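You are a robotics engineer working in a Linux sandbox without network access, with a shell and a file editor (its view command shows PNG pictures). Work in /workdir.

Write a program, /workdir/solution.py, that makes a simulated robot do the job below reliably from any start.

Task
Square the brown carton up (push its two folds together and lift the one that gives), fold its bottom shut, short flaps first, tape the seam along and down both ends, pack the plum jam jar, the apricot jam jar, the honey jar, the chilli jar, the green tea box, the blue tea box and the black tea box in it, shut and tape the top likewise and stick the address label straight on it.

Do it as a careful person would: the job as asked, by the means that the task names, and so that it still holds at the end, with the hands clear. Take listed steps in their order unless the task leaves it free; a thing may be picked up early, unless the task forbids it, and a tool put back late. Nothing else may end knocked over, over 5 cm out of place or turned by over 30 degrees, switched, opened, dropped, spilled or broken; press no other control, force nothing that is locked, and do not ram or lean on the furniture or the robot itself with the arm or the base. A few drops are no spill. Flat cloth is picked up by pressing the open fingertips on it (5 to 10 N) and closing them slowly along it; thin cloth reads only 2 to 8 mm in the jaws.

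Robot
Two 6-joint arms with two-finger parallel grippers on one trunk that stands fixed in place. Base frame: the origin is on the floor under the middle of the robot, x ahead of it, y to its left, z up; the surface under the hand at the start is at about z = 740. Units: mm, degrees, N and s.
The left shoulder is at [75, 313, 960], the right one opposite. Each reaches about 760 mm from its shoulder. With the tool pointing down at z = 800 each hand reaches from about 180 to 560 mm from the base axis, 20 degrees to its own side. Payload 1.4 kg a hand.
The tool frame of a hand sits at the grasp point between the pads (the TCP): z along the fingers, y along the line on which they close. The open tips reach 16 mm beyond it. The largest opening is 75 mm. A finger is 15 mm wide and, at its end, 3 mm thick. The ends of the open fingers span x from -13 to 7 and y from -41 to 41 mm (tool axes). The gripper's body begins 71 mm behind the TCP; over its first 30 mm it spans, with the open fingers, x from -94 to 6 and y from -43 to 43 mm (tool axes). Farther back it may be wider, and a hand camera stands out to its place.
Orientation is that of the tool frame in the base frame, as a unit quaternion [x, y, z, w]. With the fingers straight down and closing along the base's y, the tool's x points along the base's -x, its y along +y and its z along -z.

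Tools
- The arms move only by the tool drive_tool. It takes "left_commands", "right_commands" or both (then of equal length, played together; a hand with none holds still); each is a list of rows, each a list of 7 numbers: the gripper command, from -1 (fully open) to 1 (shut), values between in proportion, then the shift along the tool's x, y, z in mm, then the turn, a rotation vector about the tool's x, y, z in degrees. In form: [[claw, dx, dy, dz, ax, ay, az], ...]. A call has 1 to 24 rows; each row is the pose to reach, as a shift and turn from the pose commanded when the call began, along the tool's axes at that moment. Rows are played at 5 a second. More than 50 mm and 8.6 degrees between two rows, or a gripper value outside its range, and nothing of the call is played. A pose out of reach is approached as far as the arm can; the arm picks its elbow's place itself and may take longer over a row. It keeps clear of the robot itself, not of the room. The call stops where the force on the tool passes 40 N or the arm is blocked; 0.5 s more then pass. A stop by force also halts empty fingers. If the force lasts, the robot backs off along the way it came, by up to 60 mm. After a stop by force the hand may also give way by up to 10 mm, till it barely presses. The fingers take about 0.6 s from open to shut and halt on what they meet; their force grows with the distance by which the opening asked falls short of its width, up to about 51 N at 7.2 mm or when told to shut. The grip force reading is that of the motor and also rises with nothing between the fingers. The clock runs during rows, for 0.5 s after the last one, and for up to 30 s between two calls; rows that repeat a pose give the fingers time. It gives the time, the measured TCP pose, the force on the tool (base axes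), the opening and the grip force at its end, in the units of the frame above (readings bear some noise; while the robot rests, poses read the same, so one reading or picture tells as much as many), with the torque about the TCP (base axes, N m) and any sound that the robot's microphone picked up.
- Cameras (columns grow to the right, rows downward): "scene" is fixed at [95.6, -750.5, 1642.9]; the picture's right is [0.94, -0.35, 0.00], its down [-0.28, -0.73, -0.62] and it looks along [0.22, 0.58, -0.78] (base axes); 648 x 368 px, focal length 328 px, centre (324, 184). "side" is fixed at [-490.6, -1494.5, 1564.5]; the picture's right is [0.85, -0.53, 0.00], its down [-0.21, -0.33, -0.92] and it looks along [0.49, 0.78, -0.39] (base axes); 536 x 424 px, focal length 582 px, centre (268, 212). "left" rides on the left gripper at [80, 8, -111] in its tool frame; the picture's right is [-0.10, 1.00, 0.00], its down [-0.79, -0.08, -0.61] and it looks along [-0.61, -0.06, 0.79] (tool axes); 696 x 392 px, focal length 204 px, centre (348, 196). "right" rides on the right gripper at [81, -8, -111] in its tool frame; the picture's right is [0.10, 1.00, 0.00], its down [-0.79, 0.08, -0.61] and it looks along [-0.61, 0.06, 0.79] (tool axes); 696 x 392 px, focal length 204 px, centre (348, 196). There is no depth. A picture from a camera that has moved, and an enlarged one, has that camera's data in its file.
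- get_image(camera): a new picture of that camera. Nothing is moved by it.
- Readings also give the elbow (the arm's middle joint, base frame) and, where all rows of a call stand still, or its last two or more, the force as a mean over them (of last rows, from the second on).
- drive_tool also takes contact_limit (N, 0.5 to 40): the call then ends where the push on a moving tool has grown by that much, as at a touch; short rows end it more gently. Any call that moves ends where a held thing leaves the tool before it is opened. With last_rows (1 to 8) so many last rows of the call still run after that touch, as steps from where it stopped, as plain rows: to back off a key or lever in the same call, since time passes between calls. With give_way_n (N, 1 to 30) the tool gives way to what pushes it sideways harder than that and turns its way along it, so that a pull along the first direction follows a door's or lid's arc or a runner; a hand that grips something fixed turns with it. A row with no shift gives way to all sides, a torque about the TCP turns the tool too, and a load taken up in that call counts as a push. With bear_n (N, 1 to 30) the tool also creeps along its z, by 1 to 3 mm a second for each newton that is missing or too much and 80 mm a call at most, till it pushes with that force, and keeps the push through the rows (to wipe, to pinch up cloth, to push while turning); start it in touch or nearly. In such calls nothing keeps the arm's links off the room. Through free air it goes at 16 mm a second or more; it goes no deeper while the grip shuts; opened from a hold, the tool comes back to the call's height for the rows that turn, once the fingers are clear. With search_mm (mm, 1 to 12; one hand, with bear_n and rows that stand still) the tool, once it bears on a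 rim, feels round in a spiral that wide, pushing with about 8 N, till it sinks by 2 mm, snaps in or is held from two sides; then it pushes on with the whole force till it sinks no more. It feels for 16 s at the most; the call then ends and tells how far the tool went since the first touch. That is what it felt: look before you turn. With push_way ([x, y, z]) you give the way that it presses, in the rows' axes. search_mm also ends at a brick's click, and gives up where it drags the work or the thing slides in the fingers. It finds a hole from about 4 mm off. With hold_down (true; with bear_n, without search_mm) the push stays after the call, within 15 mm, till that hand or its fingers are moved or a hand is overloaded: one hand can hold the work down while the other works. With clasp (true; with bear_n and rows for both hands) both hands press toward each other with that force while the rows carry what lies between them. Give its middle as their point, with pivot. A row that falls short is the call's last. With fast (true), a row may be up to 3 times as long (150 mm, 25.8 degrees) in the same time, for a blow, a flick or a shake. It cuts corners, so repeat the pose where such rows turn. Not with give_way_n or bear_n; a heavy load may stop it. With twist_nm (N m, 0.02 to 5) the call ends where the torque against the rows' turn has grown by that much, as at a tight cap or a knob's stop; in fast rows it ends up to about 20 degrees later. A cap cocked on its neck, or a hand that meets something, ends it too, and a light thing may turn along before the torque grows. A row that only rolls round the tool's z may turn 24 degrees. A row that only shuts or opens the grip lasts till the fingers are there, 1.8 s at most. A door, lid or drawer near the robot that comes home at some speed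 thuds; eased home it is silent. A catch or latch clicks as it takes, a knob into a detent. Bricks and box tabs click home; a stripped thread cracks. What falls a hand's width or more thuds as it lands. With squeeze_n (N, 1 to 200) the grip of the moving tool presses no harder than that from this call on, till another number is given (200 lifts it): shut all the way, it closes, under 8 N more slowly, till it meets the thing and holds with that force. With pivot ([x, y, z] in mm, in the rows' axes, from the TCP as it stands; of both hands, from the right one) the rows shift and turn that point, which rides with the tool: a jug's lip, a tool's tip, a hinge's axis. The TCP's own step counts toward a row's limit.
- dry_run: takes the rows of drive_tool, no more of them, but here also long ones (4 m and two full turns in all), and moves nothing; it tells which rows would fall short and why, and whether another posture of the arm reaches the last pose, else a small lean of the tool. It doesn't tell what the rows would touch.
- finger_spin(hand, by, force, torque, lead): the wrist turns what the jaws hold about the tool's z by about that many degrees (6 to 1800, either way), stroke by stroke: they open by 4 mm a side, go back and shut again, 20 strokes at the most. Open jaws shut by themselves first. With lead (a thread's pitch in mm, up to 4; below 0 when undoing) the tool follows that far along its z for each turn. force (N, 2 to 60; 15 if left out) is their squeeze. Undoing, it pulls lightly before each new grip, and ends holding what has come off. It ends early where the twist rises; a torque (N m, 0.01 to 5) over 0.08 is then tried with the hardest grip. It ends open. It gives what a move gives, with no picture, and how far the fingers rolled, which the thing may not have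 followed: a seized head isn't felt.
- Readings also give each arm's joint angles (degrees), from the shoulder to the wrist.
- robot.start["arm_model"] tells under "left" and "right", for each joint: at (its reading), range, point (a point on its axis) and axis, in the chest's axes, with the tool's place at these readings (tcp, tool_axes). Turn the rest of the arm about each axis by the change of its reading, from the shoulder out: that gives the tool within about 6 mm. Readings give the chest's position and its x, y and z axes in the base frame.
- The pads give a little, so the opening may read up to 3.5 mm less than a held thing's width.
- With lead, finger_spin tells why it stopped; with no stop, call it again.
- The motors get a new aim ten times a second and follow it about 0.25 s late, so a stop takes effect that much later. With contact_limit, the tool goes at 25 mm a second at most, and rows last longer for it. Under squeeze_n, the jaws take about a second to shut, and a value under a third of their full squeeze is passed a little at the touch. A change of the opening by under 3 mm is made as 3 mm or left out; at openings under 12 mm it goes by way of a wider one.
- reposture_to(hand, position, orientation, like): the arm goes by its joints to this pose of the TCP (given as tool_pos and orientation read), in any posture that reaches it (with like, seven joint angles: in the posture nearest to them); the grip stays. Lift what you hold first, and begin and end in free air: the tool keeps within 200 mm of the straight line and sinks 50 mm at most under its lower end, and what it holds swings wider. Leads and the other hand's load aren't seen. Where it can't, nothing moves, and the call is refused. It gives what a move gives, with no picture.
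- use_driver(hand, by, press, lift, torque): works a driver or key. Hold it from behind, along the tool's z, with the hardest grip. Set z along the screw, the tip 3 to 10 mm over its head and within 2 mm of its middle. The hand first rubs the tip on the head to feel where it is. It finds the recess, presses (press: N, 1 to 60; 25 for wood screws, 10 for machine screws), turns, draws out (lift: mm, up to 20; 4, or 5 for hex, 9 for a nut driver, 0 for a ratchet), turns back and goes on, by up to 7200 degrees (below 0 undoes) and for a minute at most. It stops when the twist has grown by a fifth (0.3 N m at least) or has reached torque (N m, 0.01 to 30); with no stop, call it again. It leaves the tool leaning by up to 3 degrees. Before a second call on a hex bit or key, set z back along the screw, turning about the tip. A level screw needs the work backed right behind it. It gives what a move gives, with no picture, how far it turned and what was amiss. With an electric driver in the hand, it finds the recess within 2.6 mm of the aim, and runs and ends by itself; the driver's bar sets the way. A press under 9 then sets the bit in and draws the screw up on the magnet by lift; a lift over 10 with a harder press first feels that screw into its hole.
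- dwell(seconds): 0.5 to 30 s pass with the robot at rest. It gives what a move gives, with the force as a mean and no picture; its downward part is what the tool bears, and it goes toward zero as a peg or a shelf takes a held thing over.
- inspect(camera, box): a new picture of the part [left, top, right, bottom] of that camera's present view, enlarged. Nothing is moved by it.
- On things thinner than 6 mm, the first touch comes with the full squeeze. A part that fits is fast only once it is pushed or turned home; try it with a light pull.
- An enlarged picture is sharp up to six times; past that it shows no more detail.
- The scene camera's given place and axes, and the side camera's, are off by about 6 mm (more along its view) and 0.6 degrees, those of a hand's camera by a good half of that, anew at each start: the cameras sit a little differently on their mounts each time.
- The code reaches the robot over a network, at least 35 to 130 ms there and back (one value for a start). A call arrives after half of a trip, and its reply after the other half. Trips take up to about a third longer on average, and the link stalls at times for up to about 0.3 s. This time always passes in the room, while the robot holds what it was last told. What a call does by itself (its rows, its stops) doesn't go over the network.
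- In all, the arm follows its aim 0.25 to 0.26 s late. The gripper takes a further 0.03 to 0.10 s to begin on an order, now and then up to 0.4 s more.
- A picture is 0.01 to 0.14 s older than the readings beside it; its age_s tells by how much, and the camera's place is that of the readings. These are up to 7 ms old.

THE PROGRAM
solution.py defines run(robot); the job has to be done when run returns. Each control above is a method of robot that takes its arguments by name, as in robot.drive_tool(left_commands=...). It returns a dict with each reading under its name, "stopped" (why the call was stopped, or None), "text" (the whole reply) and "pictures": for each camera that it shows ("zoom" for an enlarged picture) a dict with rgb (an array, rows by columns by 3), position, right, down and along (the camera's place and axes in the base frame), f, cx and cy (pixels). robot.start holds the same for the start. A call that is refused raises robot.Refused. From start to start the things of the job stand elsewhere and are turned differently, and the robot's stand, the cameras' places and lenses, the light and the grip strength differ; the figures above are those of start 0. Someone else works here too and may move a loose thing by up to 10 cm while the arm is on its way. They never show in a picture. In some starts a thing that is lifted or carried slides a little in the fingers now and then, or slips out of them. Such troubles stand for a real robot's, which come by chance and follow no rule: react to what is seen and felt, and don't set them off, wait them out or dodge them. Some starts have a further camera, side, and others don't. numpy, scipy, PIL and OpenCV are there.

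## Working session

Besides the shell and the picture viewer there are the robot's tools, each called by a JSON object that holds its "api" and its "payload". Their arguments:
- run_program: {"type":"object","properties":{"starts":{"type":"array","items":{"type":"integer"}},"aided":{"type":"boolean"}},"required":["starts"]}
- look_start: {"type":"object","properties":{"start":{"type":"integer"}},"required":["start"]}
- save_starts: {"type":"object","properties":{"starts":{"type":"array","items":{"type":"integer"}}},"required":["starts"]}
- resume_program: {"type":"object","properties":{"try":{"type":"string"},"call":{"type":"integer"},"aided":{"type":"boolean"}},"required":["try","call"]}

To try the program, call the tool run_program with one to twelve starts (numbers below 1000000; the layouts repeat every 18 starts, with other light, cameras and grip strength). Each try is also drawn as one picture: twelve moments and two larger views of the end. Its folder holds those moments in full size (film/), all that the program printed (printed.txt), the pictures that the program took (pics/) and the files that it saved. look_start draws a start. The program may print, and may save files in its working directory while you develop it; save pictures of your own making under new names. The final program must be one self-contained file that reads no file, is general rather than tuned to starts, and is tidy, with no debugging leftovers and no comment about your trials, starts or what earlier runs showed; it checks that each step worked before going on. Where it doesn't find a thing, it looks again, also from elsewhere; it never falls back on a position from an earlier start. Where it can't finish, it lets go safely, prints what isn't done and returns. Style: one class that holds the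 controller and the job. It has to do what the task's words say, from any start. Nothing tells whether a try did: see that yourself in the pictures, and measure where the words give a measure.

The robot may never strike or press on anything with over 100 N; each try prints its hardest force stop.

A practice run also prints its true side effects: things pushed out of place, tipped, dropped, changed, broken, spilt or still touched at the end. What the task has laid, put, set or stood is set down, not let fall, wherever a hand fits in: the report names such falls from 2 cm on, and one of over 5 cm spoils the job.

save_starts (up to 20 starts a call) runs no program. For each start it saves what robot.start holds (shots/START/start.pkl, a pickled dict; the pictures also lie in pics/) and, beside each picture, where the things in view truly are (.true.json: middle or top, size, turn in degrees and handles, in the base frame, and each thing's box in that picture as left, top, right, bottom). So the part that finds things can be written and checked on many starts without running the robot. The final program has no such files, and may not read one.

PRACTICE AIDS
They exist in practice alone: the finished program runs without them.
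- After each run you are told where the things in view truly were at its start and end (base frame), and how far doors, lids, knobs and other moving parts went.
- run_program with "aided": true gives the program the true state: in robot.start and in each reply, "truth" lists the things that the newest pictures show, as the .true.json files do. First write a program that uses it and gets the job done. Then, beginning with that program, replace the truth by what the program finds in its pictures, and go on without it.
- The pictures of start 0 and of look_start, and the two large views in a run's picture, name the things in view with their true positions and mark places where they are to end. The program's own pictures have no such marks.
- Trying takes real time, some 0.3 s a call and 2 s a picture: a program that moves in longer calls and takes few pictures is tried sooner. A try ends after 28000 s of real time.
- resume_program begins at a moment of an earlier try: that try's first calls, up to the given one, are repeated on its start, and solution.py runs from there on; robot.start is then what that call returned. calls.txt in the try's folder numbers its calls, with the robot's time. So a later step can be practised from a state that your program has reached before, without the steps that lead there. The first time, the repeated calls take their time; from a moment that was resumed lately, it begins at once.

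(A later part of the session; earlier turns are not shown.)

```bash
cd /workdir; cat src/f_goods.py src/h_tape.py src/i_label.py src/j_job.py
```

```text
    # ------------------------------------------------------------ where the work is done

    def spot(self, name):
        """Where the carton stands for each part of the job, within both hands' reach and on the table."""
        near = self.table.near
        if name == "packing":
            ahead = max(390, near + 115) - 60
            aside = np.sqrt(430 ** 2 - ahead ** 2)
            return vec(60 + ahead, 300 - aside, heading(vec(aside, ahead)))
        return {"folding": vec(max(415, near + 120), -55, 10), "taping": vec(max(425, near + 120), -65, 54),
                "turning": vec(max(435, near + 130), -50, 0), "closing": vec(max(428, near + 115), -60, 54)}[name]

    def reserved(self):
        """The room that the carton still needs on the table."""
        blocks = [block_at(self.spot("packing"), (0, 0, 50), (105, 140, 50))]
        if self.carton.stance is not UPRIGHT:
            blocks.append(block_at(self.spot("turning"), (10, -15, 50), (195, 165, 50)))
        if self.carton.stance is None:
            blocks.append(block_at(self.carton.x, (10, -37, 50), (175, 135, 50)))
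        return blocks

    def low_passes(self, arm):
        """Poses close over the table that an arm still has to go through with the carton."""
        flat, poses = self.carton.x, []
        if self.carton.stance is None:
            if arm is self.left:
                poses += [brace(214, 0), brace(145, 12, 0, 35), brace(80, 8, 0, 60, -15)]
            else:
                poses += [lifter(-215, 3), lifting(30, 0), lifting(60, 0), overbending(90), lifter(-245, 190)]
            poses = [placed(pose, flat) for pose in poses]
            start = shifted(flat, -30, -37) if flat[0] > 410 else self.spot("folding") + (10, 0, -10)
            poses += [placed(clasping(arm.side, half, 32), start, 90) for half in (122, 150)]
        if self.carton.stance is not UPRIGHT:
            poses += [placed(clasping(arm.side, half, 25), self.spot("turning") - (20, 0, 0), 120) for half in (87, 115)]
        return poses

    def swept(self, arm):
        """The balls of an arm in all its low passes."""
        q = [self.solve(arm, pose) for pose in self.low_passes(arm)]
        return np.hstack(self.outline(arm, vec(*q), SHUT)).reshape(-1, 4) if q else vec((0, 0, 0, 0))

    def leeway(self, blocks, arm):
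        """How far each block is from the carton's reserved room and an arm's low passes."""
        zones, balls = self.reserved(), self.swept(arm)
        return vec(*[min(gap(balls, block).min() - 4,
                         *[gap(np.c_[corners(block), np.zeros(8)], zone).min() for zone in zones]) for block in blocks])

    # ------------------------------------------------------------ taking and putting

    def take(self, arm, thing, pose, width, squeeze, balls, **load):
        """Shut the fingers on a thing at a pose and lift it off the table. balls is its outline."""
        self.drive(arm, pose, step=15, settle=1)
        if abs(self.jaws(arm, SHUT, squeeze) + 1.5 - width) > 5:
            raise RuntimeError(f"the {arm.name} hand has missed {thing.name}")
        arm.held, arm.source, arm.girth = thing, pose, self.width(arm)
        self.carry(arm, np.c_[(balls[:, :3] - pose.p) @ pose.R, balls[:, 3]], **load)
        self.drive(arm, self.reachable(arm, moved(pose, 40 * Z, grip=SHUT)), step=15)
        self.check_hold(arm)

    def check_hold(self, arm):
        if self.width(arm) < arm.girth - 6:
            raise RuntimeError(f"{arm.held.name} has left the {arm.name} hand")

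    def put(self, arm, pose, opening):
        """Set down what a hand holds close above a pose, let go and draw back."""
        pose = pose._replace(grip=SHUT)
        self.drive(arm, self.reachable(arm, moved(pose, 20 * Z)), step=20, settle=1)
        self.check_hold(arm)
        self.drive(arm, moved(pose, -3 * Z), step=7, hold=1)
        self.carry(arm)
        self.drive(arm, pose, hold=1)
        arm.held = None
        self.jaws(arm, min(arm.girth + opening, OPEN))
        self.drive(arm, self.reachable(arm, moved(pose, 45 * Z, grip=None)), step=15, hold=1)

    def grips(self, good, tilts, depth, packing=False):
        """The ways to take a good, the roomiest first: room, its axes as it would stand, the hand in them."""
        if not standing(good):
            yaws, tilts, axes = (0,) if good.look == "gold" else (0, 180), (50, 58), frame(X, Z)
        else:
            yaws, axes = range(0, 360, 10 if good.look == "gold" else 180 if packing else 90), np.eye(3)
        ways = [(rot(Z, yaw) @ axes, on_good(good.size.max() / 2, tilt, depth)) for yaw, tilt in product(yaws, tilts)]
        poses = [self.hand_on(good, *way) for way in ways]
        blocks = self.surroundings() + self.things(good)
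        room = np.minimum(self.room(self.left, poses, blocks, 70), self.room(self.left, [
            self.reachable(self.left, moved(pose, 45 * Z)) for pose in poses], blocks, 70))
        return sorted(((each, *way) for each, way in zip(room, ways)), key=lambda way: -way[0])

    @staticmethod
    def hand_on(good, axes, hand):
        return placed(Pose(axes @ hand.p, axes @ hand.R), good.x, good.floor + good.size[2] / 2)

    def take_good(self, good, axes, hand):
        arm, was = self.left, good.x
        hover = self.reachable(arm, moved(self.hand_on(good, axes, hand), 50 * Z, grip=70))
        self.move(arm, hover, hold=2)
        self.check_good(good, [self.photo(arm)])
        if length(good.x[:2] - was[:2]) > 22:
            raise RuntimeError("a good is not where it was")
        self.stay(arm, hover)
        pose, block = self.hand_on(good, axes, hand), good_block(good)
        self.drive(arm, self.reachable(arm, moved(pose, 30 * Z)), step=20, settle=1)
        width = 46 if good.look == "gold" else abs(axes[:, 1]) @ good.size
        self.take(arm, good, pose, width, 20, np.c_[corners(block, -14), np.full(8, 16)])

    def check_good(self, good, views):
        """Measure a good anew; if it isn't there, strike it off the list."""
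        turn = .01 if good.size is JAR[0] else 10
        try:
            self.locate(good, good.look, good_shape(good), (8, 8, turn), views, 20, 0, 5, [self.left], 2)
        except RuntimeError:
            self.forget(good)
            raise

    def forget(self, good):
        self.goods = [other for other in self.goods if other is not good]

    def set_aside(self, good):
        """Stand a good on a free spot, within easy reach if there is one."""
        spots = GRID[::4, ::4].reshape(-1, 3)
        reach = length((spots - shoulder(-1))[:, :2])
        keep = self.on_table(spots, 42) & (reach > 230) & (reach < 600) & (spots[:, 1] > 100)
        spots, reach = spots[keep], reach[keep]
        blocks, balls = self.things(good), np.c_[spots + 35 * Z, np.full(len(spots), 32)]
        free = np.min([gap(balls, block) for block in blocks], 0)
        clear = self.leeway([Block(spot + 35 * Z, np.eye(3), vec(30, 30, 35)) for spot in spots], self.left)
        merit = np.minimum(free, 42) - .15 * np.maximum(reach - 480, 0) - 99 * ((clear < 14) | (free < 15))
        merit -= .01 * length(spots[:, :2] - good.x[:2])
        order = [k for k in np.argsort(-merit)[:40] if merit[k] > -50]
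        options, tilts, final = [], set(), on_good(good.size.max() / 2, -8, 14)
        for room, axes, hand in self.grips(good, range(0, 70, 10), 25):
            if room > 3 and order and round(hand.R[2, 2], 2) not in tilts:
                tilts.add(round(hand.R[2, 2], 2))
                places = [(k, vec(*spots[k, :2], yaw)) for k in order for yaw in range(0, 360, 20)]
                crosswise = 90 * (good.look != "gold" and abs(axes[:, 1]) @ good.size > 46)
                putting, *packing = (
                    self.room(self.left, [placed(pose, x + (0, 0, turn), good.size.max() / 2) for _, x in places],
                              self.surroundings() + blocks, 68)
                    for pose, turn in ((hand, 0), (final, crosswise), (final, crosswise + 180)))
                options += [(2 * min(room, there, 18) + np.clip(later, -30, 20) + merit[k], axes, hand, x, crosswise)
                            for there, later, (k, x) in zip(putting, np.maximum(*packing), places) if there > 3]
        if not options:
            raise RuntimeError("there is no way to move a good")
        _, axes, hand, x, crosswise = max(options, key=lambda option: option[0])
        self.take_good(good, axes, hand)
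        pose = placed(hand, x, good.size.max() / 2)
        self.move(self.left, self.reachable(self.left, moved(pose, 45 * Z)), step=30)
        self.put(self.left, pose, 22)
        good.x, good.size = x + (0, 0, crosswise), (JAR if good.look == "gold" else TEA)[0]
        self.check_good(good, [self.photo(self.left)])

    def all_goods(self):
        if len(self.goods) < sum(GOODS.values()):
            self.find_goods([])
        return [good for good in self.goods if not good.packed]

    def make_room(self):
        """Move the goods that are in the way of the work on the carton."""
        for _ in range(10):
            goods = self.all_goods()
            leeway = self.leeway([good_block(good) for good in goods], self.left)
            if leeway.min(initial=99) > 6:
                return self.rest(self.left)
            self.set_aside(max((good for good, each in zip(goods, leeway) if each <= 6),
                               key=lambda good: self.grips(good, range(0, 70, 20), 25)[0][0]))
        raise RuntimeError("there is no room for the carton")

    def pack_next(self, post):
        """Pack one good, jars first, or bring one within reach that can't be packed from where it is."""
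        arm, goods = self.left, self.all_goods()
        ready = [(*self.grips(good, (-8,), 14, True)[0], good) for good in goods if standing(good)]
        jars = [good for good in goods if good.look == "gold"]
        ready = [way for way in ready if way[0] > 8 and (way[-1].look == "gold" or not jars)]
        if not ready:
            return self.set_aside(max(jars or goods, key=lambda good: self.grips(good, range(0, 70, 20), 25)[0][0]))
        _, axes, hand, good = max(ready, key=lambda way: way[0])
        done = sum(other.packed and (other.look == "gold") == bool(jars) for other in self.goods)
        x, y, yaw = SLOTS["jar" if jars else "tea"][done]
        floor = 7 if abs(y) > 20 else 3.5
        self.take_good(good, axes, hand)
        self.stay(self.right, post)
        self.find_carton(self.right, views=[self.photo(self.right)])
        self.stay(self.right, post)
        slot = shifted(self.carton.x, x, y, yaw)
        pose = placed(hand, slot, floor + good.size[2] / 2)
        over = shifted(self.carton.x, .85 * x, np.clip(y, 0, 75))
        shaft = [self.reachable(arm, Pose(vec(*where[:2], TABLE + z), pose.R))
                 for where, z in ((over, 285), (over, 210), (slot, 150))]
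        self.move(arm, shaft[0], step=35)
        self.drive(arm, shaft[1:], step=20)
        self.put(arm, pose, 12)
        good.x, good.floor, good.packed = slot, floor, True
        self.drive(arm, shaft[:0:-1])

    def pack(self):
        self.rest(self.left)
        post = self.viewpoints(self.right, vec(*self.carton.x[:2], TABLE + 90), 420, rises=(30, 50), turns=(-130, -70))[0]
        self.stay(self.right, post)
        for _ in range(20):
            if sum(good.packed for good in self.goods) == sum(GOODS.values()):
                return self.rest(self.left, self.right)
            self.attempt(self.pack_next, [self.left], post)
        raise RuntimeError("the goods don't come within reach")

    # ------------------------------------------------------------ the tape gun

    def gun_room(self, places, grip):
        """The right hand's room at the gun's handle, for each place of the gun."""
        poses = [placed(grip, x, GUN_HEIGHT) for x in places]
        blocks = self.surroundings() + self.things(self.gun)
        return np.minimum(self.room(self.right, poses, blocks, 49),
                          self.room(self.right, [moved(pose, 45 * Z) for pose in poses], blocks, 49))

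    def parking(self):
        """A place out of the way where the hand can take the gun by either grip."""
        places = vec(*product(range(200, 560, 20), range(-640, -200, 20), [*range(-140, -30, 10), *range(30, 141, 10)]))
        balls = gun_balls(places)
        free = np.min([gap(balls, block).min(1) for block in self.surroundings() + self.things(self.gun) + self.reserved()], 0)
        keep = self.on_table(balls[:, 4:], 15).all(1) & (free > 12)
        places, balls, free = places[keep], balls[keep], free[keep]
        room = np.min([free, self.gun_room(places, MOVING_GRIP), self.gun_room(places, TAPING_GRIP)], 0)
        cost = 6 * ~self.on_table(balls, 0).all(1) + .01 * abs(places - self.gun.x) @ (1, 1, 2)
        best = np.argsort(cost - np.minimum(room, 28))[:200]
        room = np.minimum(room[best], self.apart(balls[best], self.swept(self.right)[None]).min(1))
        if room.max(initial=0) < 4:
            raise RuntimeError("there is no place for the tape gun")
        return places[best[(np.minimum(room, 28) - cost[best]).argmax()]]

    def take_gun(self, grip):
        arm, gun = self.right, self.gun
        was = gun.x
        hover = self.reachable(arm, backed(placed(grip, was, GUN_HEIGHT), 80, grip=60))
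        self.move(arm, hover, hold=2)
        self.find_gun([self.photo(arm)])
        if length(gun.x[:2] - was[:2]) > 25:
            raise RuntimeError("the tape gun is not where it was")
        self.stay(arm, hover)
        pose = placed(grip, gun.x, GUN_HEIGHT)
        self.drive(arm, backed(pose, 40, grip=49), step=20, settle=1)
        gun.grip = grip
        self.take(arm, gun, pose, 23, 200, gun_balls(gun.x[None])[0], weight=GUN_WEIGHT,
                  centre=(GUN_CENTRE - grip.p) @ grip.R, point=(ROLLER - grip.p) @ grip.R)

    def lay_gun(self, x):
        arm, gun = self.right, self.gun
        self.move(arm, moved(placed(gun.grip, x, GUN_HEIGHT), 45 * Z), step=20)
        self.put(arm, placed(gun.grip, x, GUN_HEIGHT), 28)
        gun.x = x

    def move_gun(self, x):
        """Lay the gun at a place, by a grip that the hand can reach at both ends."""
        grip = max((MOVING_GRIP, TAPING_GRIP), key=lambda grip: self.gun_room([self.gun.x, x], grip).min())
        self.take_gun(grip)
        self.lay_gun(x)
        self.find_gun([self.photo(self.right)])

    def park_gun(self):
        """Lay the gun where it is out of the way and can be taken for taping, unless it lies so."""
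        for _ in range(3):
            balls = gun_balls(self.gun.x[None])
            room = min(self.gun_room([self.gun.x], TAPING_GRIP)[0], self.apart(balls, self.swept(self.right)[None]).min(),
                       *[gap(balls, block).min() for block in self.reserved()])
            if room > 0:
                return
            self.move_gun(self.parking())

    def tape(self, height):
        """Roll the tape up one end wall, along the seam and down the other, and cut it there."""
        arm, gun = self.right, self.gun

        def roll(*stages, **options):
            self.work(right=[rolling(gun.grip, *stage) for stage in stages], **{"step": 8, "hold": 1, **options})

        def roller():
            p, R = self.pose(arm)[:2]
            return (p + R @ arm.point - (*self.carton.x[:2], TABLE + height)) @ rot(Z, self.carton.x[2])

        self.take_gun(TAPING_GRIP)
        self.site, self.heard = (self.carton.x, height), []
        self.approach(right=rolling(gun.grip, -200, 50, 85), step=20)
        roll((-175, -20, 92), (-150, -46, 94), step=20, settle=2)
        roll((-130, -46, 94), (-130, -46, 94, 6.5 * Y), (-130, -46, 94, 6.5 * Y), (-130, -10, 94, 6.5 * Y))
        for z in range(-5, 40, 5):
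            roll((-130, z, 94, 2 * Y))
            if roller()[1] > -119:
                break
        roll((-112, 16, 92), (-110, 14, 92, -6.5 * Z), step=6)
        roll((-60, 14, 86, -8 * Z), (-15, 14, 84, -10 * Z))
        self.work([sweeping(FAR, 90), sweeping(FAR, 90, 0, 25), moved(anchoring(30), 25 * Y), anchoring(10)])
        self.work([anchoring(0), anchoring(0, 15)], step=8, hold=1)
        roll((60, 14, 62, -8 * Z), (108, 14, 45, -6.5 * Z), turn=3)
        roll((112, 14, 42), (130, 14, 42), (138, 0, 42), (134, -10, 42))
        roll((131, -10, 42, -6.5 * Y), (131, -10, 42, -6.5 * Y), (131, -46, 40, -6.5 * Y))
        roll((131, -46, 58, -3 * Y), turn=3)
        roll((140, -50, 58), (180, -50, 58))
        roll((180, 50, 62), (60, 50, 80), (-170, 50, 90), step=20)
        self.work([anchoring(0), anchoring(40)])
        self.rest(self.left)
        self.lay_gun(gun.x)
        self.find_carton(*self.arms)
        if self.carton.x[6:].min() < 75:
            raise RuntimeError("the tape doesn't hold the flaps")

    # ------------------------------------------------------------ the label

    def turn_for_label(self):
        """Slide the shut carton round until its seam runs across, clear of the gun's own place."""
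        aside = max(-50, shifted(self.gun.home, 126, 28)[1] + 215)
        self.slide(vec(max(420, self.table.near + 115), aside, 2), 60, 124, 30, 9, 0)

    def take_label(self):
        arm, label = self.right, self.label
        self.find_label(self.views_of(label_shape(label.x)[0].mean(0), [arm], 2, 260, (55, 90)))
        self.site = (label.x, FEEDER_HEIGHT)
        pitches = np.arange(35, 66, 5)
        room = self.room(arm, [placed(on_label(-39, 2, pitch), *self.site) for pitch in pitches], self.surroundings())
        pitch = pitches[np.minimum(room, 12).argmax()]
        pinch = on_label(-39, 2, pitch, 49)
        self.approach(right=moved(backed(pinch, 40), 70 * Z))
        self.work(right=backed(pinch, 40), settle=1)
        self.work(right=pinch, step=10, settle=2)
        self.jaws(arm, SHUT, 20)
        self.work(right=[moved(pinch, vec(x, 0, z), grip=SHUT) for x, z in ((-8, 15), (-15, 40), (-20, 90), (-20, 130))],
                  step=10)
        self.carry(arm, vec(*product((-25, 25), (0,), (25, 70, 110), (20,))))

    def stick_label(self):
        """Lay the label's far end on the near flap, press it on, let go, and dab the rest down."""
        arm = self.right
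        self.site = (shifted(self.carton.x, -42, 0, 90), 102.5)
        self.approach(dabbing(120, 80), on_label(-12, 120, 35))
        self.work(right=on_label(-12, 80, 35), settle=2)
        self.work(right=on_label(-12, 64, 35), step=5)
        self.work(right=[on_label(x, z, 35) for x, z in ((-24, 45), (-32, 25), (-36, 12), (-38, 4))], step=8, hold=1)
        self.work(dabbing(45, 20), settle=1)
        self.work([dabbing(45, 0), dabbing(45, 0, 8)], step=8, hold=1)
        self.jaws(arm, 14)
        self.carry(arm)
        self.work(right=[backed(on_label(-38, 4, 35, 14), back) for back in (15, 40)], step=6)
        self.work(right=moved(backed(on_label(-38, 4, 35, 14), 100), 30 * Z))
        stops = 45, 20, -5, -28, -48
        for a, b in zip(stops, stops[1:]):
            self.work([dabbing(a, 0), dabbing(a, 12), dabbing(b, 12), dabbing(b, 0), dabbing(b, 0, 8)], step=10, hold=1)
        self.work([dabbing(stops[-1], 0), dabbing(stops[-1], 70)])

    # ------------------------------------------------------------ the job

    def recover(self, arms):
        """Free the hands after trouble: what they still hold goes back, what they lost is looked for."""
        for arm in arms:
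            lost = arm.held if arm.held and self.width(arm) < arm.girth - 6 else None
            if lost:
                arm.held = None
                self.carry(arm)
            if not arm.held and self.width(arm) < 20:
                self.jaws(arm, 25)
            with suppress(RuntimeError):
                self.drive(arm, self.reachable(arm, moved(backed(arm.aim, 25), 25 * Z)), step=15, hold=1)
            self.resume(arm)
            if arm.held:
                self.move(arm, self.reachable(arm, moved(arm.source, 45 * Z, grip=SHUT)), step=20)
                self.put(arm, arm.source, 22)
            elif lost is self.gun and lost:
                self.gun.x = vec(*arm.aim.p[:2], self.gun.x[2])
                self.find_gun(self.views_of(vec(*arm.aim.p[:2], TABLE), [arm], 3), 250)
            elif lost:
                self.forget(lost)
        self.rest(*arms)

    def attempt(self, step, arms, *arguments):
        """Do a step; after trouble, free the given hands and try again."""
        for tries_left in (3, 2, 1, 0):
            try:
                return step(*arguments)
            except RuntimeError as trouble:
                if not tries_left:
                    raise
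                print(f"Trying again: {trouble}.")
                self.recover(arms)

    def open_carton(self):
        self.park_gun()
        self.rest(self.right)
        self.make_room()
        self.square_up()

    def run(self):
        steps = list(self.steps())
        for k, (_, step) in enumerate(steps):
            try:
                step()
            except RuntimeError as trouble:
                with suppress(RuntimeError):
                    self.recover(self.arms)
                print(f"Stopped: {trouble}. Not done: {', '.join(name for name, _ in steps[k:])}.")
                return
        print("The carton is packed, taped and labelled.")

    def steps(self):
        both, right = self.arms, [self.right]
        yield "finding the things", self.survey
        yield "squaring the carton up", lambda: self.attempt(self.open_carton, both)
        yield "standing it bottom up", self.stand_bottom_up
        yield "folding the bottom", self.fold_bottom
        yield "taping the bottom", lambda: self.tape(187)
        yield "turning it upright", self.turn_upright
        yield "sliding it to the goods", lambda: self.drag_to("packing")
        yield "packing", self.pack
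        yield "sliding it back", lambda: self.drag_to("closing")
        yield "folding the top", self.fold_top
        yield "taping the top", lambda: self.tape(102.5)
        yield "turning it for the label", self.turn_for_label
        yield "putting the tape gun back", lambda: self.attempt(self.move_gun, right, self.gun.home)
        yield "taking the label", self.take_label
        yield "sticking the label on", self.stick_label
        yield "drawing the hands back", lambda: self.rest(*both)
```

```bash
cd /workdir; cat src/g_carton.py src/dev.py; cat tools/m.py; cat tools/p.sh
```

```text
    # ------------------------------------------------------------ opening and turning the carton

    def square_up(self):
        """Push the folds together, lift the right one, and bend the tube past square so that it stays."""
        carton, was = self.carton, self.carton.x
        self.site = (was, 0)
        self.approach(brace(220, 150), lifter(-215, 150), hold=2)
        self.find_carton(*self.arms, views=[self.photo(arm) for arm in self.arms])
        if length(carton.x[:2] - was[:2]) > 20:
            raise RuntimeError("the carton is not where it was")
        self.site = (carton.x, 0)
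        self.stay(self.right, placed(lifter(-215, 150), *self.site))
        self.stay(self.left, placed(brace(220, 150), *self.site))
        self.work(brace(214, 15), lifter(-217, 20), settle=1)
        self.work(brace(214, -6), lifter(-217, 4), step=5)
        self.work(brace(207, -6, 5), lifting(1, 5), step=6)
        for stages in ([(8, 8), (8, 11)], [(8, 25)] * 3 + [(12, 22), (18, 16), (30, 10)], [(45, 7)]):
            self.work([brace(207, -6, push) for _, push in stages], [lifting(*stage) for stage in stages], step=10)
        left, right = (self.pose(arm) for arm in self.arms)
        if length(left.p + 16 * left.R[:, 2] - right.p - 16 * right.R[:, 2]) > 404:
            self.work([brace(207, -6, 5)] * 2, [lifting(25, 5), lifting(2, 3)], step=10)
            raise RuntimeError("the carton doesn't open")
        stages = (60, 5), (75, 4), (90, 4)
        self.work([brace(207, -6, push) for _, push in stages], [lifting(*stage) for stage in stages], step=14)
        self.work(brace(207, 24, x=-15), step=8)
        self.work([brace(145, 24, 0, 35, -15), brace(86, 18, 0, 60, -15)],
                  [lifter(y, 160, lean=20, x=-20) for y in (-100, -160)], step=10)
        self.work(right=[overbending(angle) for angle in range(90, 146, 5)], step=12)
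        self.wait(30)
        self.work(right=[overbending(angle) for angle in range(140, 69, -10)], step=20)
        self.work([brace(125, 30, 0, 60, -15), brace(145, 230)], [lifter(-245, 200, lean=20, x=-20)] * 2)
        carton.x, carton.stance = np.r_[shifted(carton.x, 0, -37), np.zeros(5)], LYING
        self.find_carton(*self.arms, flaps=3)
        if abs(carton.x[3]) > 15:
            raise RuntimeError("the carton doesn't stay square")

    def clasped(self, x, height, half, pitch, lean, push=0):
        """Both hands' poses on two walls, at a place whose y runs from the right hand to the left."""
        return [placed(clasping(arm.side, half, each, push, lean), x, height)
                for arm, each in zip(self.arms, np.broadcast_to(pitch, 2))]

    def clasp(self, x, height, half, pitch, lean, push):
        """Take the carton between both hands' shut fingers."""
        left, right = self.clasped(x, height + 110, half + 45, np.maximum(pitch, 55), lean)
        self.move(self.right, self.reachable(self.right, right))
        self.move(self.left, self.reachable(self.left, left))
        self.go(*zip(*[self.clasped(x, height + lift, half + off, pitch, lean) for lift, off in ((20, 25), (0, 20))]),
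                hold=2, settle=1)
        self.go(*zip(*[self.clasped(x, height, half, pitch, lean, force) for force in (0, push)]), step=8, hold=2)

    def bring(self, stages, half, lean, push):
        """Lead the clasped carton through (place, height, pitch) stages, then let go of it."""
        self.go(*zip(*[self.clasped(x, height, half, pitch, lean, push) for x, height, pitch in stages]),
                step=12, turn=3.5, hold=1)
        x, height, pitch = stages[-1]
        self.go(*zip(*[self.clasped(x, height, half + off, pitch, lean) for off in (0, 25)]), step=10)
        self.go(*self.clasped(x, height + 60, half + 70, np.minimum(pitch, 72), lean))

    def tumble(self, start, low, goal, high, half, pitches):
        """Lift the carton off-centre between two fingertips, so that it swings down by a quarter turn."""
        self.clasp(start, low, half, pitches[0], 42, 6)
        stages = [(start[:3] + (goal - start[:3]) * t, high * sin(90 * t) + low * cos(90 * t) + 14,
                   pitches[0] + (pitches[1] - pitches[0]) * t) for t in np.linspace(0, 1, 9)]
        self.bring(stages + [(goal, high + 4, pitches[1]), (goal, high - 3, pitches[1])], half, 42, 6)

    def slide(self, goal, height, half, lean, push, lift):
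        """Clasp the carton in the middle of its end walls and shift it, each hand at its roomiest pitch."""
        start = self.carton.x[:3]

        def room(arm, pitch):
            poses = [placed(clasping(arm.side, half + off, pitch, 0, lean), x, height)
                     for x in (start, goal) for off in (0, 25)]
            return self.room(arm, poses, self.things(self.carton)).min()

        pitch = [max(range(45, 86, 5), key=lambda each: room(arm, each)) for arm in self.arms]
        self.clasp(start, height, half, pitch, lean, push)
        self.bring([(start + (goal - start) * t, height + lift * (t < 1), pitch) for t in np.linspace(0, 1, 7)],
                   half, lean, push)
        self.shift_carton(goal)
        self.find_carton(*self.arms)

    def stand_bottom_up(self):
        carton, goal = self.carton, self.spot("folding")
        if carton.x[0] < 425:
            self.slide(goal + (40, 0, -10), 90, 122, 42, 6, 8)
        self.tumble(shifted(carton.x, -30), 90, goal, 166.5, 122, (32, 95))
        carton.x, carton.stance = np.r_[goal, np.zeros(5)], BOTTOM_UP
        self.find_carton(*self.arms)

    def straighten(self):
        """Take the standing tube by both short flaps and bend it a little past square."""
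        start, goal = self.carton.x[:4], np.r_[self.spot("folding"), 0]
        goal[3] = 11 if start[3] < 0 else -3
        self.site = (start, 187)
        self.approach(*[astride(arm.side, start[3], 49, 60) for arm in self.arms])
        self.work(*[astride(arm.side, start[3], 49, 35) for arm in self.arms], settle=1)
        self.work(*[astride(arm.side, start[3], 49) for arm in self.arms], step=15)
        if not all([1 < self.jaws(arm, SHUT) < 8 for arm in self.arms]):
            raise RuntimeError("a hand has missed its short flap")
        self.go(*[[placed(astride(arm.side, x[3], SHUT), x, 187) for x in np.linspace(start, goal, 6)[1:]]
                  for arm in self.arms], step=15, turn=4, hold=2, settle=1)
        self.site = (goal, 187)
        self.work(*[astride(arm.side, 3, SHUT) for arm in self.arms])
        self.work(*[astride(arm.side, 3, 30) for arm in self.arms], hold=3)
        self.work(*[astride(arm.side, 3, 30, 60) for arm in self.arms])
        self.carton.x[:4] = *goal[:3], 0
        self.find_carton(*self.arms)

    def turn_upright(self):
        carton, goal = self.carton, self.spot("turning")
        if carton.stance is BOTTOM_UP:
            self.tumble(shifted(carton.x, 0, 45, -90), 123, goal, 165, 87, (60, 95))
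            carton.x, carton.stance = np.r_[shifted(goal, 13, 0, 90), np.zeros(5)], ON_END
            self.find_carton(*self.arms)
        goal = goal - (20, 0, 0)
        self.tumble(shifted(carton.x, 0, 33, -90), 120, goal, 84, 87, (25, 102))
        carton.x, carton.stance = np.r_[shifted(goal, 0, 0, 90), np.zeros(5)], UPRIGHT
        self.find_carton(*self.arms)

    def drag_to(self, name):
        """Slide the open, upright carton to a spot by its far flap."""
        carton, goal = self.carton, self.spot(name)
        for _ in range(3):
            start = carton.x[:3]
            if length(start[:2] - goal[:2]) < 18 and abs(start[2] - goal[2]) < 6:
                return
            self.site = (start, 102.5)
            self.approach(dragging(49, 70))
            self.work(dragging(49, 40), settle=1)
            self.work(dragging(49), step=15)
            self.jaws(self.left, SHUT)
            self.go([placed(dragging(SHUT), start + (goal - start) * t, 102.5) for t in np.linspace(.2, 1, 5)],
                    step=15, turn=4, settle=1)
            self.site = (goal, 102.5)
            self.jaws(self.left, 26)
            self.work(dragging(26, 70))
            self.shift_carton(goal)
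            self.find_carton(*self.arms)
        raise RuntimeError("the carton doesn't slide into place")

    def shift_carton(self, x):
        """Note the carton's new place; what is packed goes along."""
        self.goods = [good for good in self.goods if not good.packed]
        self.carton.x = np.r_[x, self.carton.x[3:]]

    # ------------------------------------------------------------ folding

    def crease_short_flaps(self, height, right, most):
        """Bend both short flaps past shut and hold them there, so that they spring back only a little."""
        def both(angles, push=0, off=0):
            return [[flap(angle, min(max(angle, 0) / 10, push), off) for angle in angles] for flap in (left_flap, right)]

        self.site = (self.carton.x, height)
        self.approach(moved(left_flap(-15, 0, 25), 70 * Z), moved(right(-15, 0, 15), 70 * Z))
        self.work(left_flap(-15, 0, 15), right(-15, 0, 10), hold=1, settle=1)
        self.work(*both(np.linspace(0, 48, 5), 4.5), step=15, hold=1)
        self.work(*both(np.linspace(60, most, 5), 4.5), step=15, hold=1)
        self.wait(20)
        self.work(*both((100, 85, 70, 52), off=6))
        self.work(moved(left_flap(52, 0, 6), vec(0, 35, 70)), moved(right(52, 0, 6), 40 * Z))

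    def hold_short_flaps(self, rest, push):
        """The left hand pushes its flap down until the right hand has both."""
        self.work(keeping(rest, 0, 15), wedge(rest, 0, 25))
        self.work([keeping(rest + 5), keeping(80, 4), keeping(100, 4.5)], step=10, hold=1)
        self.settle(self.right)
        self.work(right=[wedge(rest), wedge(75, 3), wedge(85, 3.5), wedge(93, 3.5)], step=8, hold=1)
        pressing = [wedge(100 if push > 6 else 91)._replace(force=vec(0, 1.2, -force)) for force in np.linspace(5.5, push, 3)]
        self.work([keeping(92, 1), keeping(85, 0, 8), moved(keeping(85, 0, 8), vec(0, 65, 55))], pressing, step=15)

    def free_short_flaps(self):
        self.work(right=[wedge(93), wedge(93, grip=26), wedge(93, grip=SHUT), wedge(93, 0, 75, SHUT)])

    def pinch_flap(self, flap):
        self.work(pinching(flap, 0, 60, back=60), settle=1)
        self.work(pinching(flap, 0, 60), step=15)
        if not 1 < self.jaws(self.left, SHUT) < 8:
            raise RuntimeError("the left hand has missed a long flap")
        self.work([pinching(flap, angle, push=4) for angle in (0, 15, 30, 42)], step=10, turn=4, hold=1)

    def shut_far_flap(self, first):
        stages = [(first, 0)] + [stage for stage in ((8, 6), (20, 7), (33, 7), (45, 7), (60, 7), (75, 8), (86, 9), (90, 18))
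                                 if stage[0] > first]
        self.work([sweeping(FAR, *stage) for stage in stages], step=8, hold=1)
        self.work(right=[holding(90), holding(90, 0, 30), moved(holding(90, 0, 70), vec(-50, -90, 0))])
        self.carton.x[4:] = 90
        self.find_carton(self.right)
        if self.carton.x[6:].min() < 75:
            raise RuntimeError("the long flaps are not shut")

    def fold_bottom(self):
        """Short flaps, then long flaps, which the left hand keeps shut. The near one also steers the carton."""
        goal = self.spot("taping")
        for _ in range(3):
            if abs(self.carton.x[3]) > 4 or abs(self.carton.x[:3] - self.spot("folding")) @ (1, 1, 4) > 45:
                self.straighten()
        self.crease_short_flaps(187, right_flap, 112)
        self.carton.x[4:6] = 70
        self.find_carton(*self.arms)
        start = self.carton.x[:3]
        self.site = (start, 187)
        self.approach(keeping(65, 0, 60), wedge(65, 0, 70))
        self.hold_short_flaps(65, 5.5)
        self.pinch_flap(NEAR)
        self.free_short_flaps()
        self.go(*[[placed(pose, start + (goal - start) * t, 187) for t in np.linspace(0, 1, 7)[1:]]
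                  for pose in (pinching(NEAR, 42, push=2), wedge(93, 0, 75, SHUT))], step=12, turn=3, hold=2)
        self.shift_carton(goal)
        self.site = (goal, 187)
        self.work([pinching(NEAR, angle, push=4) for angle in (55, 65, 72)], step=10, turn=4, hold=1)
        self.work(right=holding(72, 0, 30), settle=1)
        self.work(right=[holding(72), holding(72, 6)], step=10, hold=1)
        self.work(pinching(NEAR, 70, 15), hold=2)
        self.work([pinching(NEAR, 66, 15, back=25), pinching(NEAR, 60, 15, back=60)])
        self.work(right=[holding(80, 7), holding(90, 11)], step=8, hold=1)
        self.pinch_flap(FAR)
        self.work([pinching(FAR, angle, push=4) for angle in (55, 65, 72)], step=10, turn=4, hold=1)
        self.wait(10)
        self.work([pinching(FAR, angle, push=2) for angle in (60, 45)], step=10, turn=5)
        self.work(pinching(FAR, 42, 26), hold=2)
        self.work(pinching(FAR, 42, 26, back=60))
        self.work([moved(sweeping(FAR, 38, 0, 35), vec(6, y, 0)) for y in (70, 0)], settle=1)
        self.shut_far_flap(38)

    def fold_top(self):
        """Likewise on the packed carton, which is heavy enough for the long flaps to be pushed over."""
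        self.crease_short_flaps(102.5, right_top_flap, 106)
        self.hold_short_flaps(60, 11)
        self.work([sweeping(NEAR, 0, 0, 50, 12), sweeping(NEAR, 0, 0, 0, 12)], settle=1)
        self.work([sweeping(NEAR, *stage) for stage in ((0, 0), (8, 6), (20, 8), (33, 8), (45, 8), (54, 8))],
                  step=8, hold=2)
        self.free_short_flaps()
        self.work([sweeping(NEAR, *stage) for stage in ((62, 9), (75, 10), (88, 11))], step=8, hold=1)
        self.work(right=holding(88, 0, 30), settle=1)
        self.work(right=[holding(88), holding(90, 14)], step=10, hold=1)
        self.work([sweeping(NEAR, 88), sweeping(NEAR, 88, 0, 100), sweeping(FAR, 0, 0, 50, 12),
                   sweeping(FAR, 0, 0, 0, 12)], settle=1)
        self.shut_far_flap(0)


# ================= development harness (not part of the final program)
import pickle, traceback
np.set_printoptions(precision=1, suppress=True, linewidth=200)
import io
CONST = [LYING, BOTTOM_UP, ON_END, UPRIGHT, *JAR, *TEA, MOVING_GRIP, TAPING_GRIP]
class Pk(pickle.Pickler):
    def persistent_id(s, o):
        for k, c in enumerate(CONST):
            if o is c: return k
        if isinstance(o, Pose): return ('Pose', tuple(o))
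        if isinstance(o, Block): return ('Block', tuple(o))
class Un(pickle.Unpickler):
    def persistent_load(s, i): return CONST[i] if isinstance(i, int) else globals()[i[0]](*i[1])
def dumps(o): b = io.BytesIO(); Pk(b).dump(o); return b.getvalue()
class Dev(Packer):
    def __init__(s, robot, state=None):
        s.n = 0; s.truth = {}; s.shots = []; s.trace = []
        if state:
            d = Un(io.BytesIO(bytes.fromhex(state))).load(); s.__dict__.update(d); s.robot = robot; s.reply = robot.start; s.shots = []; s.trace = []
        else: super().__init__(robot)
        s.note(robot.start)
    def note(s, r):
        for t in r.get('truth') or []: s.truth[t['name']] = t
    def call(s, control, **kw):
        s.n += 1; r = super().call(control, **kw); s.note(r)
        if control in ('drive_tool', 'dwell', 'reposture_to'):
            fr = [f for f in traceback.extract_stack() if f.name not in ('go', 'work', 'drive', 'send', 'call', 'approach', 'roll', '<lambda>')]
            s.trace.append(dict(n=s.n, t=r['time'], where=f'{fr[-2].name}/{fr[-1].name}:{fr[-1].lineno}', moved=[a.name for a in s.arms if a.name + '_commands' in kw],
                                arms={a.name: dict(p=s.pose(a).p, R=s.pose(a).R, aim=tuple(a.aim), q=s.joints(a), F=r[a.name + '_wrist_force'], w=s.width(a), command=tuple(a.command)) for a in s.arms},
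                                truth={t['name']: {a: t[a] for a in ('centre', 'yaw', 'tilt', 'now', 'handles') if a in t} for t in r.get('truth') or []}, site=s.site))
            for l in r['text'].split('\n'):
                if l.strip() and not l.startswith(('left_', 'right_', 'chest', 'time', 'left joints', 'right joints', 'stops so far')) and l.replace('heard:', '').replace('rip', '').strip(', '): print('  ##', s.n, l[:200])
        return r
    def photo(s, arm):
        v = super().photo(arm)
        s.shots.append(dict(n=s.n, hand=arm.name, q=v.q, f=v.f, middle=v.middle, robot=[(a.name, q, w) for a, q, w in v.robot], errors=[a.errors.copy() for a in s.arms], tag=getattr(s, 'tag', ''),
                            truth={k: {a: t[a] for a in ('centre', 'top', 'yaw', 'tilt', 'now', 'handles') if a in t} for k, t in s.truth.items()}, fresh=[t['name'] for t in s.reply.get('truth') or []],
                            carton=s.carton and (s.carton.x, s.carton.stance and tuple(s.carton.stance)), table=s.table and dict(vars(s.table))))
        return v
    def mark(s, name):
        d = {k: v for k, v in vars(s).items() if k not in ('robot', 'reply', 'shots', 'trace')}
        open(f'state_{name}.txt', 'w').write(f'{s.n} ' + dumps(d).hex())
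    def save(s):
        pickle.dump(dict(trace=s.trace, shots=s.shots, camera=[tuple(a.camera[:2]) for a in s.arms], truth=s.truth), open('shots.pkl', 'wb'))
    def show(s, tag='', arms=None):
        for a in arms or s.arms:
            p, R = s.pose(a)[:2]
            print(f"[{s.n}] {tag} t={s.reply['time']:.0f} {a.name[0]} p={p} e={p - a.aim.p} r={rotvec(R @ a.aim.R.T)} F={vec(*s.reply[a.name + '_wrist_force'])} w={s.width(a)} q={s.joints(a).round().astype(int)}")
    def report(s, name):
        print(f"== {name}: n={s.n} t={s.reply['time']:.0f} shots={len(s.shots)}", flush=True)
    def true_carton(s):
        T = s.truth; c = lambda k: vec(*T[('brown carton ' + k).strip()]['centre'])
        try:
            m = (c('') + c('back wall')) / 2; u = c('left wall') - c('right wall')
            now = {k[13:].replace(' flap', '').replace('bottom', 'b').replace('top', 't').replace(' ', '')[:1] + k.split()[-2][0]: round(t['now']) for k, t in T.items() if k.endswith('flap')}
            return f"true {m.round()} yaw {wrap(heading(u) - 90, 180):.0f} wall {T['brown carton left wall']['now']:.0f} " + ' '.join(f'{k}{v}' for k, v in sorted(now.items(), key=lambda kv: kv[0][::-1]))
        except KeyError: return ''
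    def locate(s, thing, *a, **k):
        was = thing.x; r = super().locate(thing, *a, **k); T = s.truth; t = ''
        if thing is s.gun and 'red tape gun' in T: t = f"true {T['red tape gun']['handles'][0]} {T['red tape gun']['yaw']}"
        if thing is s.label and 'address label' in T: t = f"true {T['address label']['centre']} {T['address label']['yaw'] + 90}"
        if thing is s.carton: t = s.true_carton()
        if hasattr(thing, 'look'): t = s.true_good(r.x)
        print(f"  [{s.n}|{len(s.shots)}] {getattr(thing, 'look', thing.name[4:])} {r.x.round().astype(int)} d={(r.x - was)[:3].round().astype(int)} s={r.support:.2f} {t}")
        return r
    def true_good(s, x):
        G = [(length(vec(*t['centre'][:2]) - x[:2]), k, t) for k, t in s.truth.items() if k.endswith((' jar', 'tea box'))]
        if not G: return ''
        _, k, t = min(G, key=lambda g: g[0]); return f"{k.split()[0]} e={(x[:2] - t['centre'][:2]).round()} z={t['centre'][2]:.0f}" + (f" yaw e={wrap(x[2] - t['yaw'], 180):.0f}" if 'tea' in k else '') + (f" tilt {t['tilt']}" if t['tilt'] else '')
    def recover(s, arms):
        s.show('trouble'); s.mark(f't{s.n}'); super().recover(arms)
    def survey(s):
        super().survey(); print('  table', vars(s.table), 'carton', s.carton.x, '|', '; '.join(s.true_good(g.x) for g in s.goods))
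        for a in s.arms: print('  ', a.errors)
def run(robot):
    d = Dev(robot, globals().get('STATE'))
    try: main(d)
    except Exception: print(traceback.format_exc()[-1500:]); d.show('FAIL'); d.mark('fail')
    d.save(); print(' ' * 2500)
def main(d):
    first=getattr(d,'k',0); steps=list(d.steps()) if first else None
    for k,(name,step) in enumerate(d.steps()):
        if k<first: continue
        if k>globals().get('LAST',99): break
        d.tag=name; step(); d.k=k+1; d.mark(f's{k+1}'); d.report(name)
#!/bin/bash
# p.sh RUN [lines] : printed output of all starts of a run
for R in /workdir/runs/$1*; do echo "--- $(basename $R)"; grep -v '^ *$' $R/printed.txt | grep -v '^ *[~^]*$' | grep -v -e 'stops so far' -e '^  File' -e '^    ' | grep -E "${G:-.}" | cut -c1-${W:-230} | tail -${2:-40}; done
```

```bash
cd /workdir; tools/p.sh 071_start49 26; tools/p.sh 071_start43 22; tools/p.sh 071_start53 14; tools/p.sh 071_start48 16
```

```text
--- 071_start49
  [395|66] gold [521 184  80] d=[1 4 0] s=0.87 chilli e=[13.  1.] z=771
  [399|67] gold [521 182  80] d=[ 0 -2  0] s=0.86 chilli e=[13. -1.] z=771
  [405|68] carton [398  28  51   0   1   2  -2   3] d=[ 1 -1  0] s=0.89 true [385.  28. 792.] yaw 51 wall 90 bb90 fb90 lb90 rb90 bt0 ft1 lt0 rt1
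  [417|69] gold [696 283   1] d=[4 1 0] s=0.62 honey e=[13. -1.] z=771
  [432|70] gold [540 303 100] d=[0 3 0] s=0.87 honey e=[12.  3.] z=771
  [434|71] gold [540 302 100] d=[ 0 -1  0] s=0.66 honey e=[12.  2.] z=771
  [440|72] carton [398  27  51   0   1   2  -2   3] d=[0 0 0] s=0.88 true [385.  28. 792.] yaw 51 wall 90 bb90 fb90 lb90 rb90 bt0 ft1 lt0 rt1
  [451|73] black [377 422 100] d=[0 1 0] s=0.90 black e=[10. -1.] z=774 yaw e=-0
  [459|74] carton [397  28  51   0   2   2  -2   3] d=[-1  0  0] s=0.85 true [385.  28. 792.] yaw 51 wall 90 bb90 fb90 lb90 rb90 bt0 ft1 lt0 rt1
  [470|75] green [369 525 289] d=[-2  0  0] s=0.88 green e=[10. -1.] z=774 yaw e=-0
  [477|76] carton [398  27  51   0   2   2  -2   3] d=[0 0 0] s=0.89 true [385.  28. 792.] yaw 51 wall 90 bb90 fb90 lb90 rb90 bt0 ft1 lt0 rt1
  [489|77] blue [639 389   4] d=[1 2 2] s=0.76 blue e=[14.  2.] z=774 yaw e=1
  [503|78] blue [522 382  98] d=[ 2  2 -2] s=0.62 blue e=[10. -0.] z=774 yaw e=-1
  [505|79] blue [523 383  98] d=[2 1 1] s=0.83 blue e=[11.  1.] z=774 yaw e=-1
  [512|80] carton [398  27  51   0   1   2  -3   3] d=[0 0 0] s=0.89 true [385.  28. 792.] yaw 51 wall 90 bb90 fb90 lb90 rb90 bt0 ft1 lt0 rt1
== packing: n=524 t=1035 shots=80
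  [540|82] carton [429 -53  56   0   0   1   0   5] d=[1 7 2] s=0.64 true [416. -54. 792.] yaw 68 wall 90 bb90 fb90 lb90 rb90 bt1 ft1 lt0 rt1
== sliding it back: n=540 t=1058 shots=82
  [572|84] carton [429 -50  53   0  91  86  87  90] d=[-1  3 -2] s=0.90 true [418. -50. 792.] yaw 54 wall 90 bb90 fb90 lb90 rb90 bt90 ft90 lt90 rt90
== folding the top: n=572 t=1148 shots=84
  [575|85] tape gun [ 370 -338 -100] d=[ -7 -12   1] s=0.93 true [365.0, -333.0, 769.0] -100.0
  ## 620 stopped in row 4 (right hand): the held thing left the tool; the commanded pose is now the measured one
); d.report(name)
RuntimeError: stopped in row 4 (right hand): the held thing left the tool; the commanded pose is now the measured one
[620] FAIL t=1267 l p=[ 295.   321.2 1020.7] e=[0.  1.2 0.7] r=[ 0.4 -0.   0.1] F=[1.  1.  0.4] w=0.0 q=[ -5  -7 101  79  91  -3]
[620] FAIL t=1267 r p=[ 395.2 -310.9  843.8] e=[0. 0. 0.] r=[0. 0. 0.] F=[-0.3  1.1 -0.6] w=0.0 q=[  8  18 119  40  94 -85]
--- 071_start43
  [379|72] gold [398 344   1] d=[0 0 0] s=0.87 plum e=[-4.  0.] z=771
  [387|73] carton [395  23  50   0   1   2  -2   3] d=[-1  0  0] s=0.93 true [391.  22. 792.] yaw 50 wall 89 bb90 fb90 lb90 rb90 bt0 ft1 lt0 rt0
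  [398|74] gold [499 474 100] d=[ 1 -3  0] s=0.75 apricot e=[-4. -1.] z=771
  [406|75] carton [395  22  50   0   1   2  -2   3] d=[0 0 0] s=0.92 true [391.  22. 792.] yaw 50 wall 89 bb90 fb90 lb90 rb90 bt0 ft1 lt0 rt0
  [417|76] green [401 437 100] d=[1 0 0] s=0.90 green e=[-4. -1.] z=774 yaw e=-0
  [423|77] carton [395  22  50   0   0   2  -2   3] d=[0 0 0] s=0.93 true [391.  22. 792.] yaw 50 wall 89 bb90 fb90 lb90 rb90 bt0 ft1 lt0 rt0
  [435|78] black [647 314  53] d=[ 2 -1 -1] s=0.93 black e=[-1.  1.] z=774 yaw e=1
  [450|79] black [535 301 251] d=[-5  1  1] s=0.85 black e=[-3.  2.] z=774 yaw e=1
  [453|80] black [535 301 251] d=[0 0 0] s=0.90 black e=[-3.  2.] z=774 yaw e=1
  [460|81] carton [395  22  50   0   1   2  -2   4] d=[0 0 0] s=0.93 true [391.  22. 792.] yaw 50 wall 89 bb90 fb90 lb90 rb90 bt0 ft1 lt0 rt0
  [473|82] blue [667 219  57] d=[ 2 -3  3] s=0.94 blue e=[-2.  2.] z=774 yaw e=1
  [488|83] blue [538 281 249] d=[-2  1 -1] s=0.82 blue e=[-3.  2.] z=774 yaw e=2
  [491|84] blue [538 281 248] d=[ 1  0 -1] s=0.90 blue e=[-3.  2.] z=774 yaw e=1
  [497|85] carton [395  22  50   0   1   2  -2   4] d=[0 0 0] s=0.93 true [391.  22. 792.] yaw 50 wall 89 bb90 fb90 lb90 rb90 bt0 ft1 lt0 rt0
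== packing: n=509 t=1025 shots=85
  [525|87] carton [427 -54  54   1   1   2   2   0] d=[-1  6  0] s=0.85 true [426. -56. 792.] yaw 54 wall 89 bb90 fb90 lb90 rb90 bt1 ft1 lt0 rt0
== sliding it back: n=525 t=1049 shots=87
  ## 540 left hand out of reach, approached as far as the arm can: row 4 (row 4: the arm would meet the other arm; short by 6.0 mm and 1.0 degrees)
Traceback (most recent call last):
RuntimeError: left hand out of reach, approached as far as the arm can: row 4 (row 4: the arm would meet the other arm; short by 6.0 mm and 1.0 degrees)
[540] FAIL t=1099 l p=[299.9 -59.5 973.1] e=[0. 0. 0.] r=[0. 0. 0.] F=[-1.   1.6 -0.1] w=45.2 q=[ 63   5 112  16 110  17]
[540] FAIL t=1099 r p=[431.4 -52.6 833.6] e=[ -1.4  -7.2 -11.1] r=[-1.7  0.2 -0.2] F=[ 1.4  1.2 10.2] w=74.9 q=[ 34  37  89  36  85 -20]
--- 071_start53
Trying again: stopped in row 2 (right hand): the force on the tool passed its limit at 44 N (the readings are from after the stop); the commanded pose is now the measured one.
[134] trouble t=249 l p=[477.4 237.9 768.8] e=[ 1.8  3.8 -1.4] r=[ 0.8 -0.9  0.4] F=[0.4 2.5 1.2] w=0.0 q=[ -2  62  65  57  59 -14]
[134] trouble t=249 r p=[ 387.4 -198.1  802.3] e=[0. 0. 0.] r=[0. 0. 0.] F=[2.2 0.3 1.8] w=21.3 q=[ 14  14 139  -7  92  29]
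  [145|43] carton [462  23  -9] d=[ 7 11  3] s=0.84 true [476.  22. 747.] yaw -10 wall 2 bb0 fb0 lb0 rb0 bt0 ft0 lt0 rt0
Trying again: the carton is not to be seen.
[193] trouble t=409 l p=[ 295.3  321.4 1020.6] e=[0.3 1.4 0.6] r=[ 0.1 -0.3 -0.3] F=[ 0.7 -0.5  0.4] w=0.0 q=[ -5  -7 101  73  89  -5]
[193] trouble t=409 r p=[ 289.2 -321.4 1014.2] e=[-5.8 -1.4 -5.8] r=[-0.5  2.5 -0.1] F=[ 2.3  0.2 -2.3] w=21.3 q=[ -5  -5 101  75  90  -4]
Trying again: the carton is not to be seen.
[235] trouble t=501 l p=[ 296.2  320.7 1019.1] e=[ 1.2  0.7 -0.9] r=[ 0.2 -0.3  0.4] F=[1.2 0.  0.6] w=0.0 q=[ -5  -7 101  72  89  -4]
[235] trouble t=501 r p=[ 289.8 -321.  1013.2] e=[-5.2 -1.  -6.8] r=[-0.   2.4 -0.2] F=[ 0.2 -1.1 -5.2] w=21.3 q=[ -5  -5 102  75  90  -4]
Traceback (most recent call last):
RuntimeError: the carton is not to be seen
[274] FAIL t=584 l p=[ 294.9  321.2 1019.4] e=[-0.1  1.2 -0.6] r=[ 0.2 -0.1 -0.1] F=[ 0.7 -0.4  0.4] w=0.0 q=[ -5  -7 101  73  89  -5]
[274] FAIL t=584 r p=[ 290.9 -321.1 1013.8] e=[-4.1 -1.1 -6.2] r=[-0.1  1.9 -0.1] F=[ 2.2  0.4 -2.6] w=21.3 q=[ -5  -6 102  74  90  -4]
--- 071_start48
  [190|49] carton [419 -56   9   1   1   0   0   3] d=[ 4 -1 -1] s=0.78 true [421. -58. 876.] yaw 10 wall 88 bb0 fb0 lb0 rb0 bt-1 ft0 lt1 rt0
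== standing it bottom up: n=190 t=391 shots=49
  [206|51] carton [420 -59  11  -3  74  66   3   0] d=[ 1 -2  2] s=0.80 true [422. -62. 876.] yaw 10 wall 88 bb0 fb0 lb74 rb68 bt-1 ft0 lt1 rt0
  [246|53] carton [416 -69  53  -2  91  91  94  90] d=[-9 -4 -1] s=0.72 true [419. -74. 876.] yaw 51 wall 88 bb90 fb90 lb90 rb90 bt-1 ft0 lt1 rt0
== folding the bottom: n=246 t=534 shots=53
  [250|54] tape gun [ 533 -379  -81] d=[-2 -7  0] s=0.73 true [538.0, -378.0, 769.0] -81.0
  ## 273 heard: snap
  [292|56] carton [414 -73  52  -2  92  91  94  99] d=[-2 -4 -2] s=0.83 true [418. -76. 876.] yaw 51 wall 88 bb90 fb90 lb90 rb90 bt-1 ft2 lt1 rt0
== taping the bottom: n=292 t=644 shots=56
  [306|58] carton [372 -47  93   0   0   0   0   0] d=[-76   3   3] s=0.61 true [376. -51. 864.] yaw 55 wall 88 bb90 fb90 lb90 rb90 bt0 ft1 lt1 rt0
  [321|60] carton [482 -53  89   0  -2   0   1 -15] d=[67 -3 -1] s=0.64 true [415. -52. 864.] yaw -80 wall 88 bb90 fb90 lb90 rb90 bt0 ft1 lt1 rt1
== turning it upright: n=321 t=704 shots=60
Traceback (most recent call last):
RuntimeError: the carton is not to be seen
[365] FAIL t=803 l p=[ 295.8  321.1 1019.1] e=[ 0.8  1.1 -0.9] r=[-0.2 -0.1  0.1] F=[1.  0.1 1.9] w=0.0 q=[ -5  -7 100  72  88  -5]
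[365] FAIL t=803 r p=[ 295.5 -319.7 1019.9] e=[ 0.5  0.3 -0.1] r=[ 0.3 -0.5 -0.1] F=[1.1 0.6 1.1] w=0.0 q=[ -4  -7 101  75  91  -5]
```

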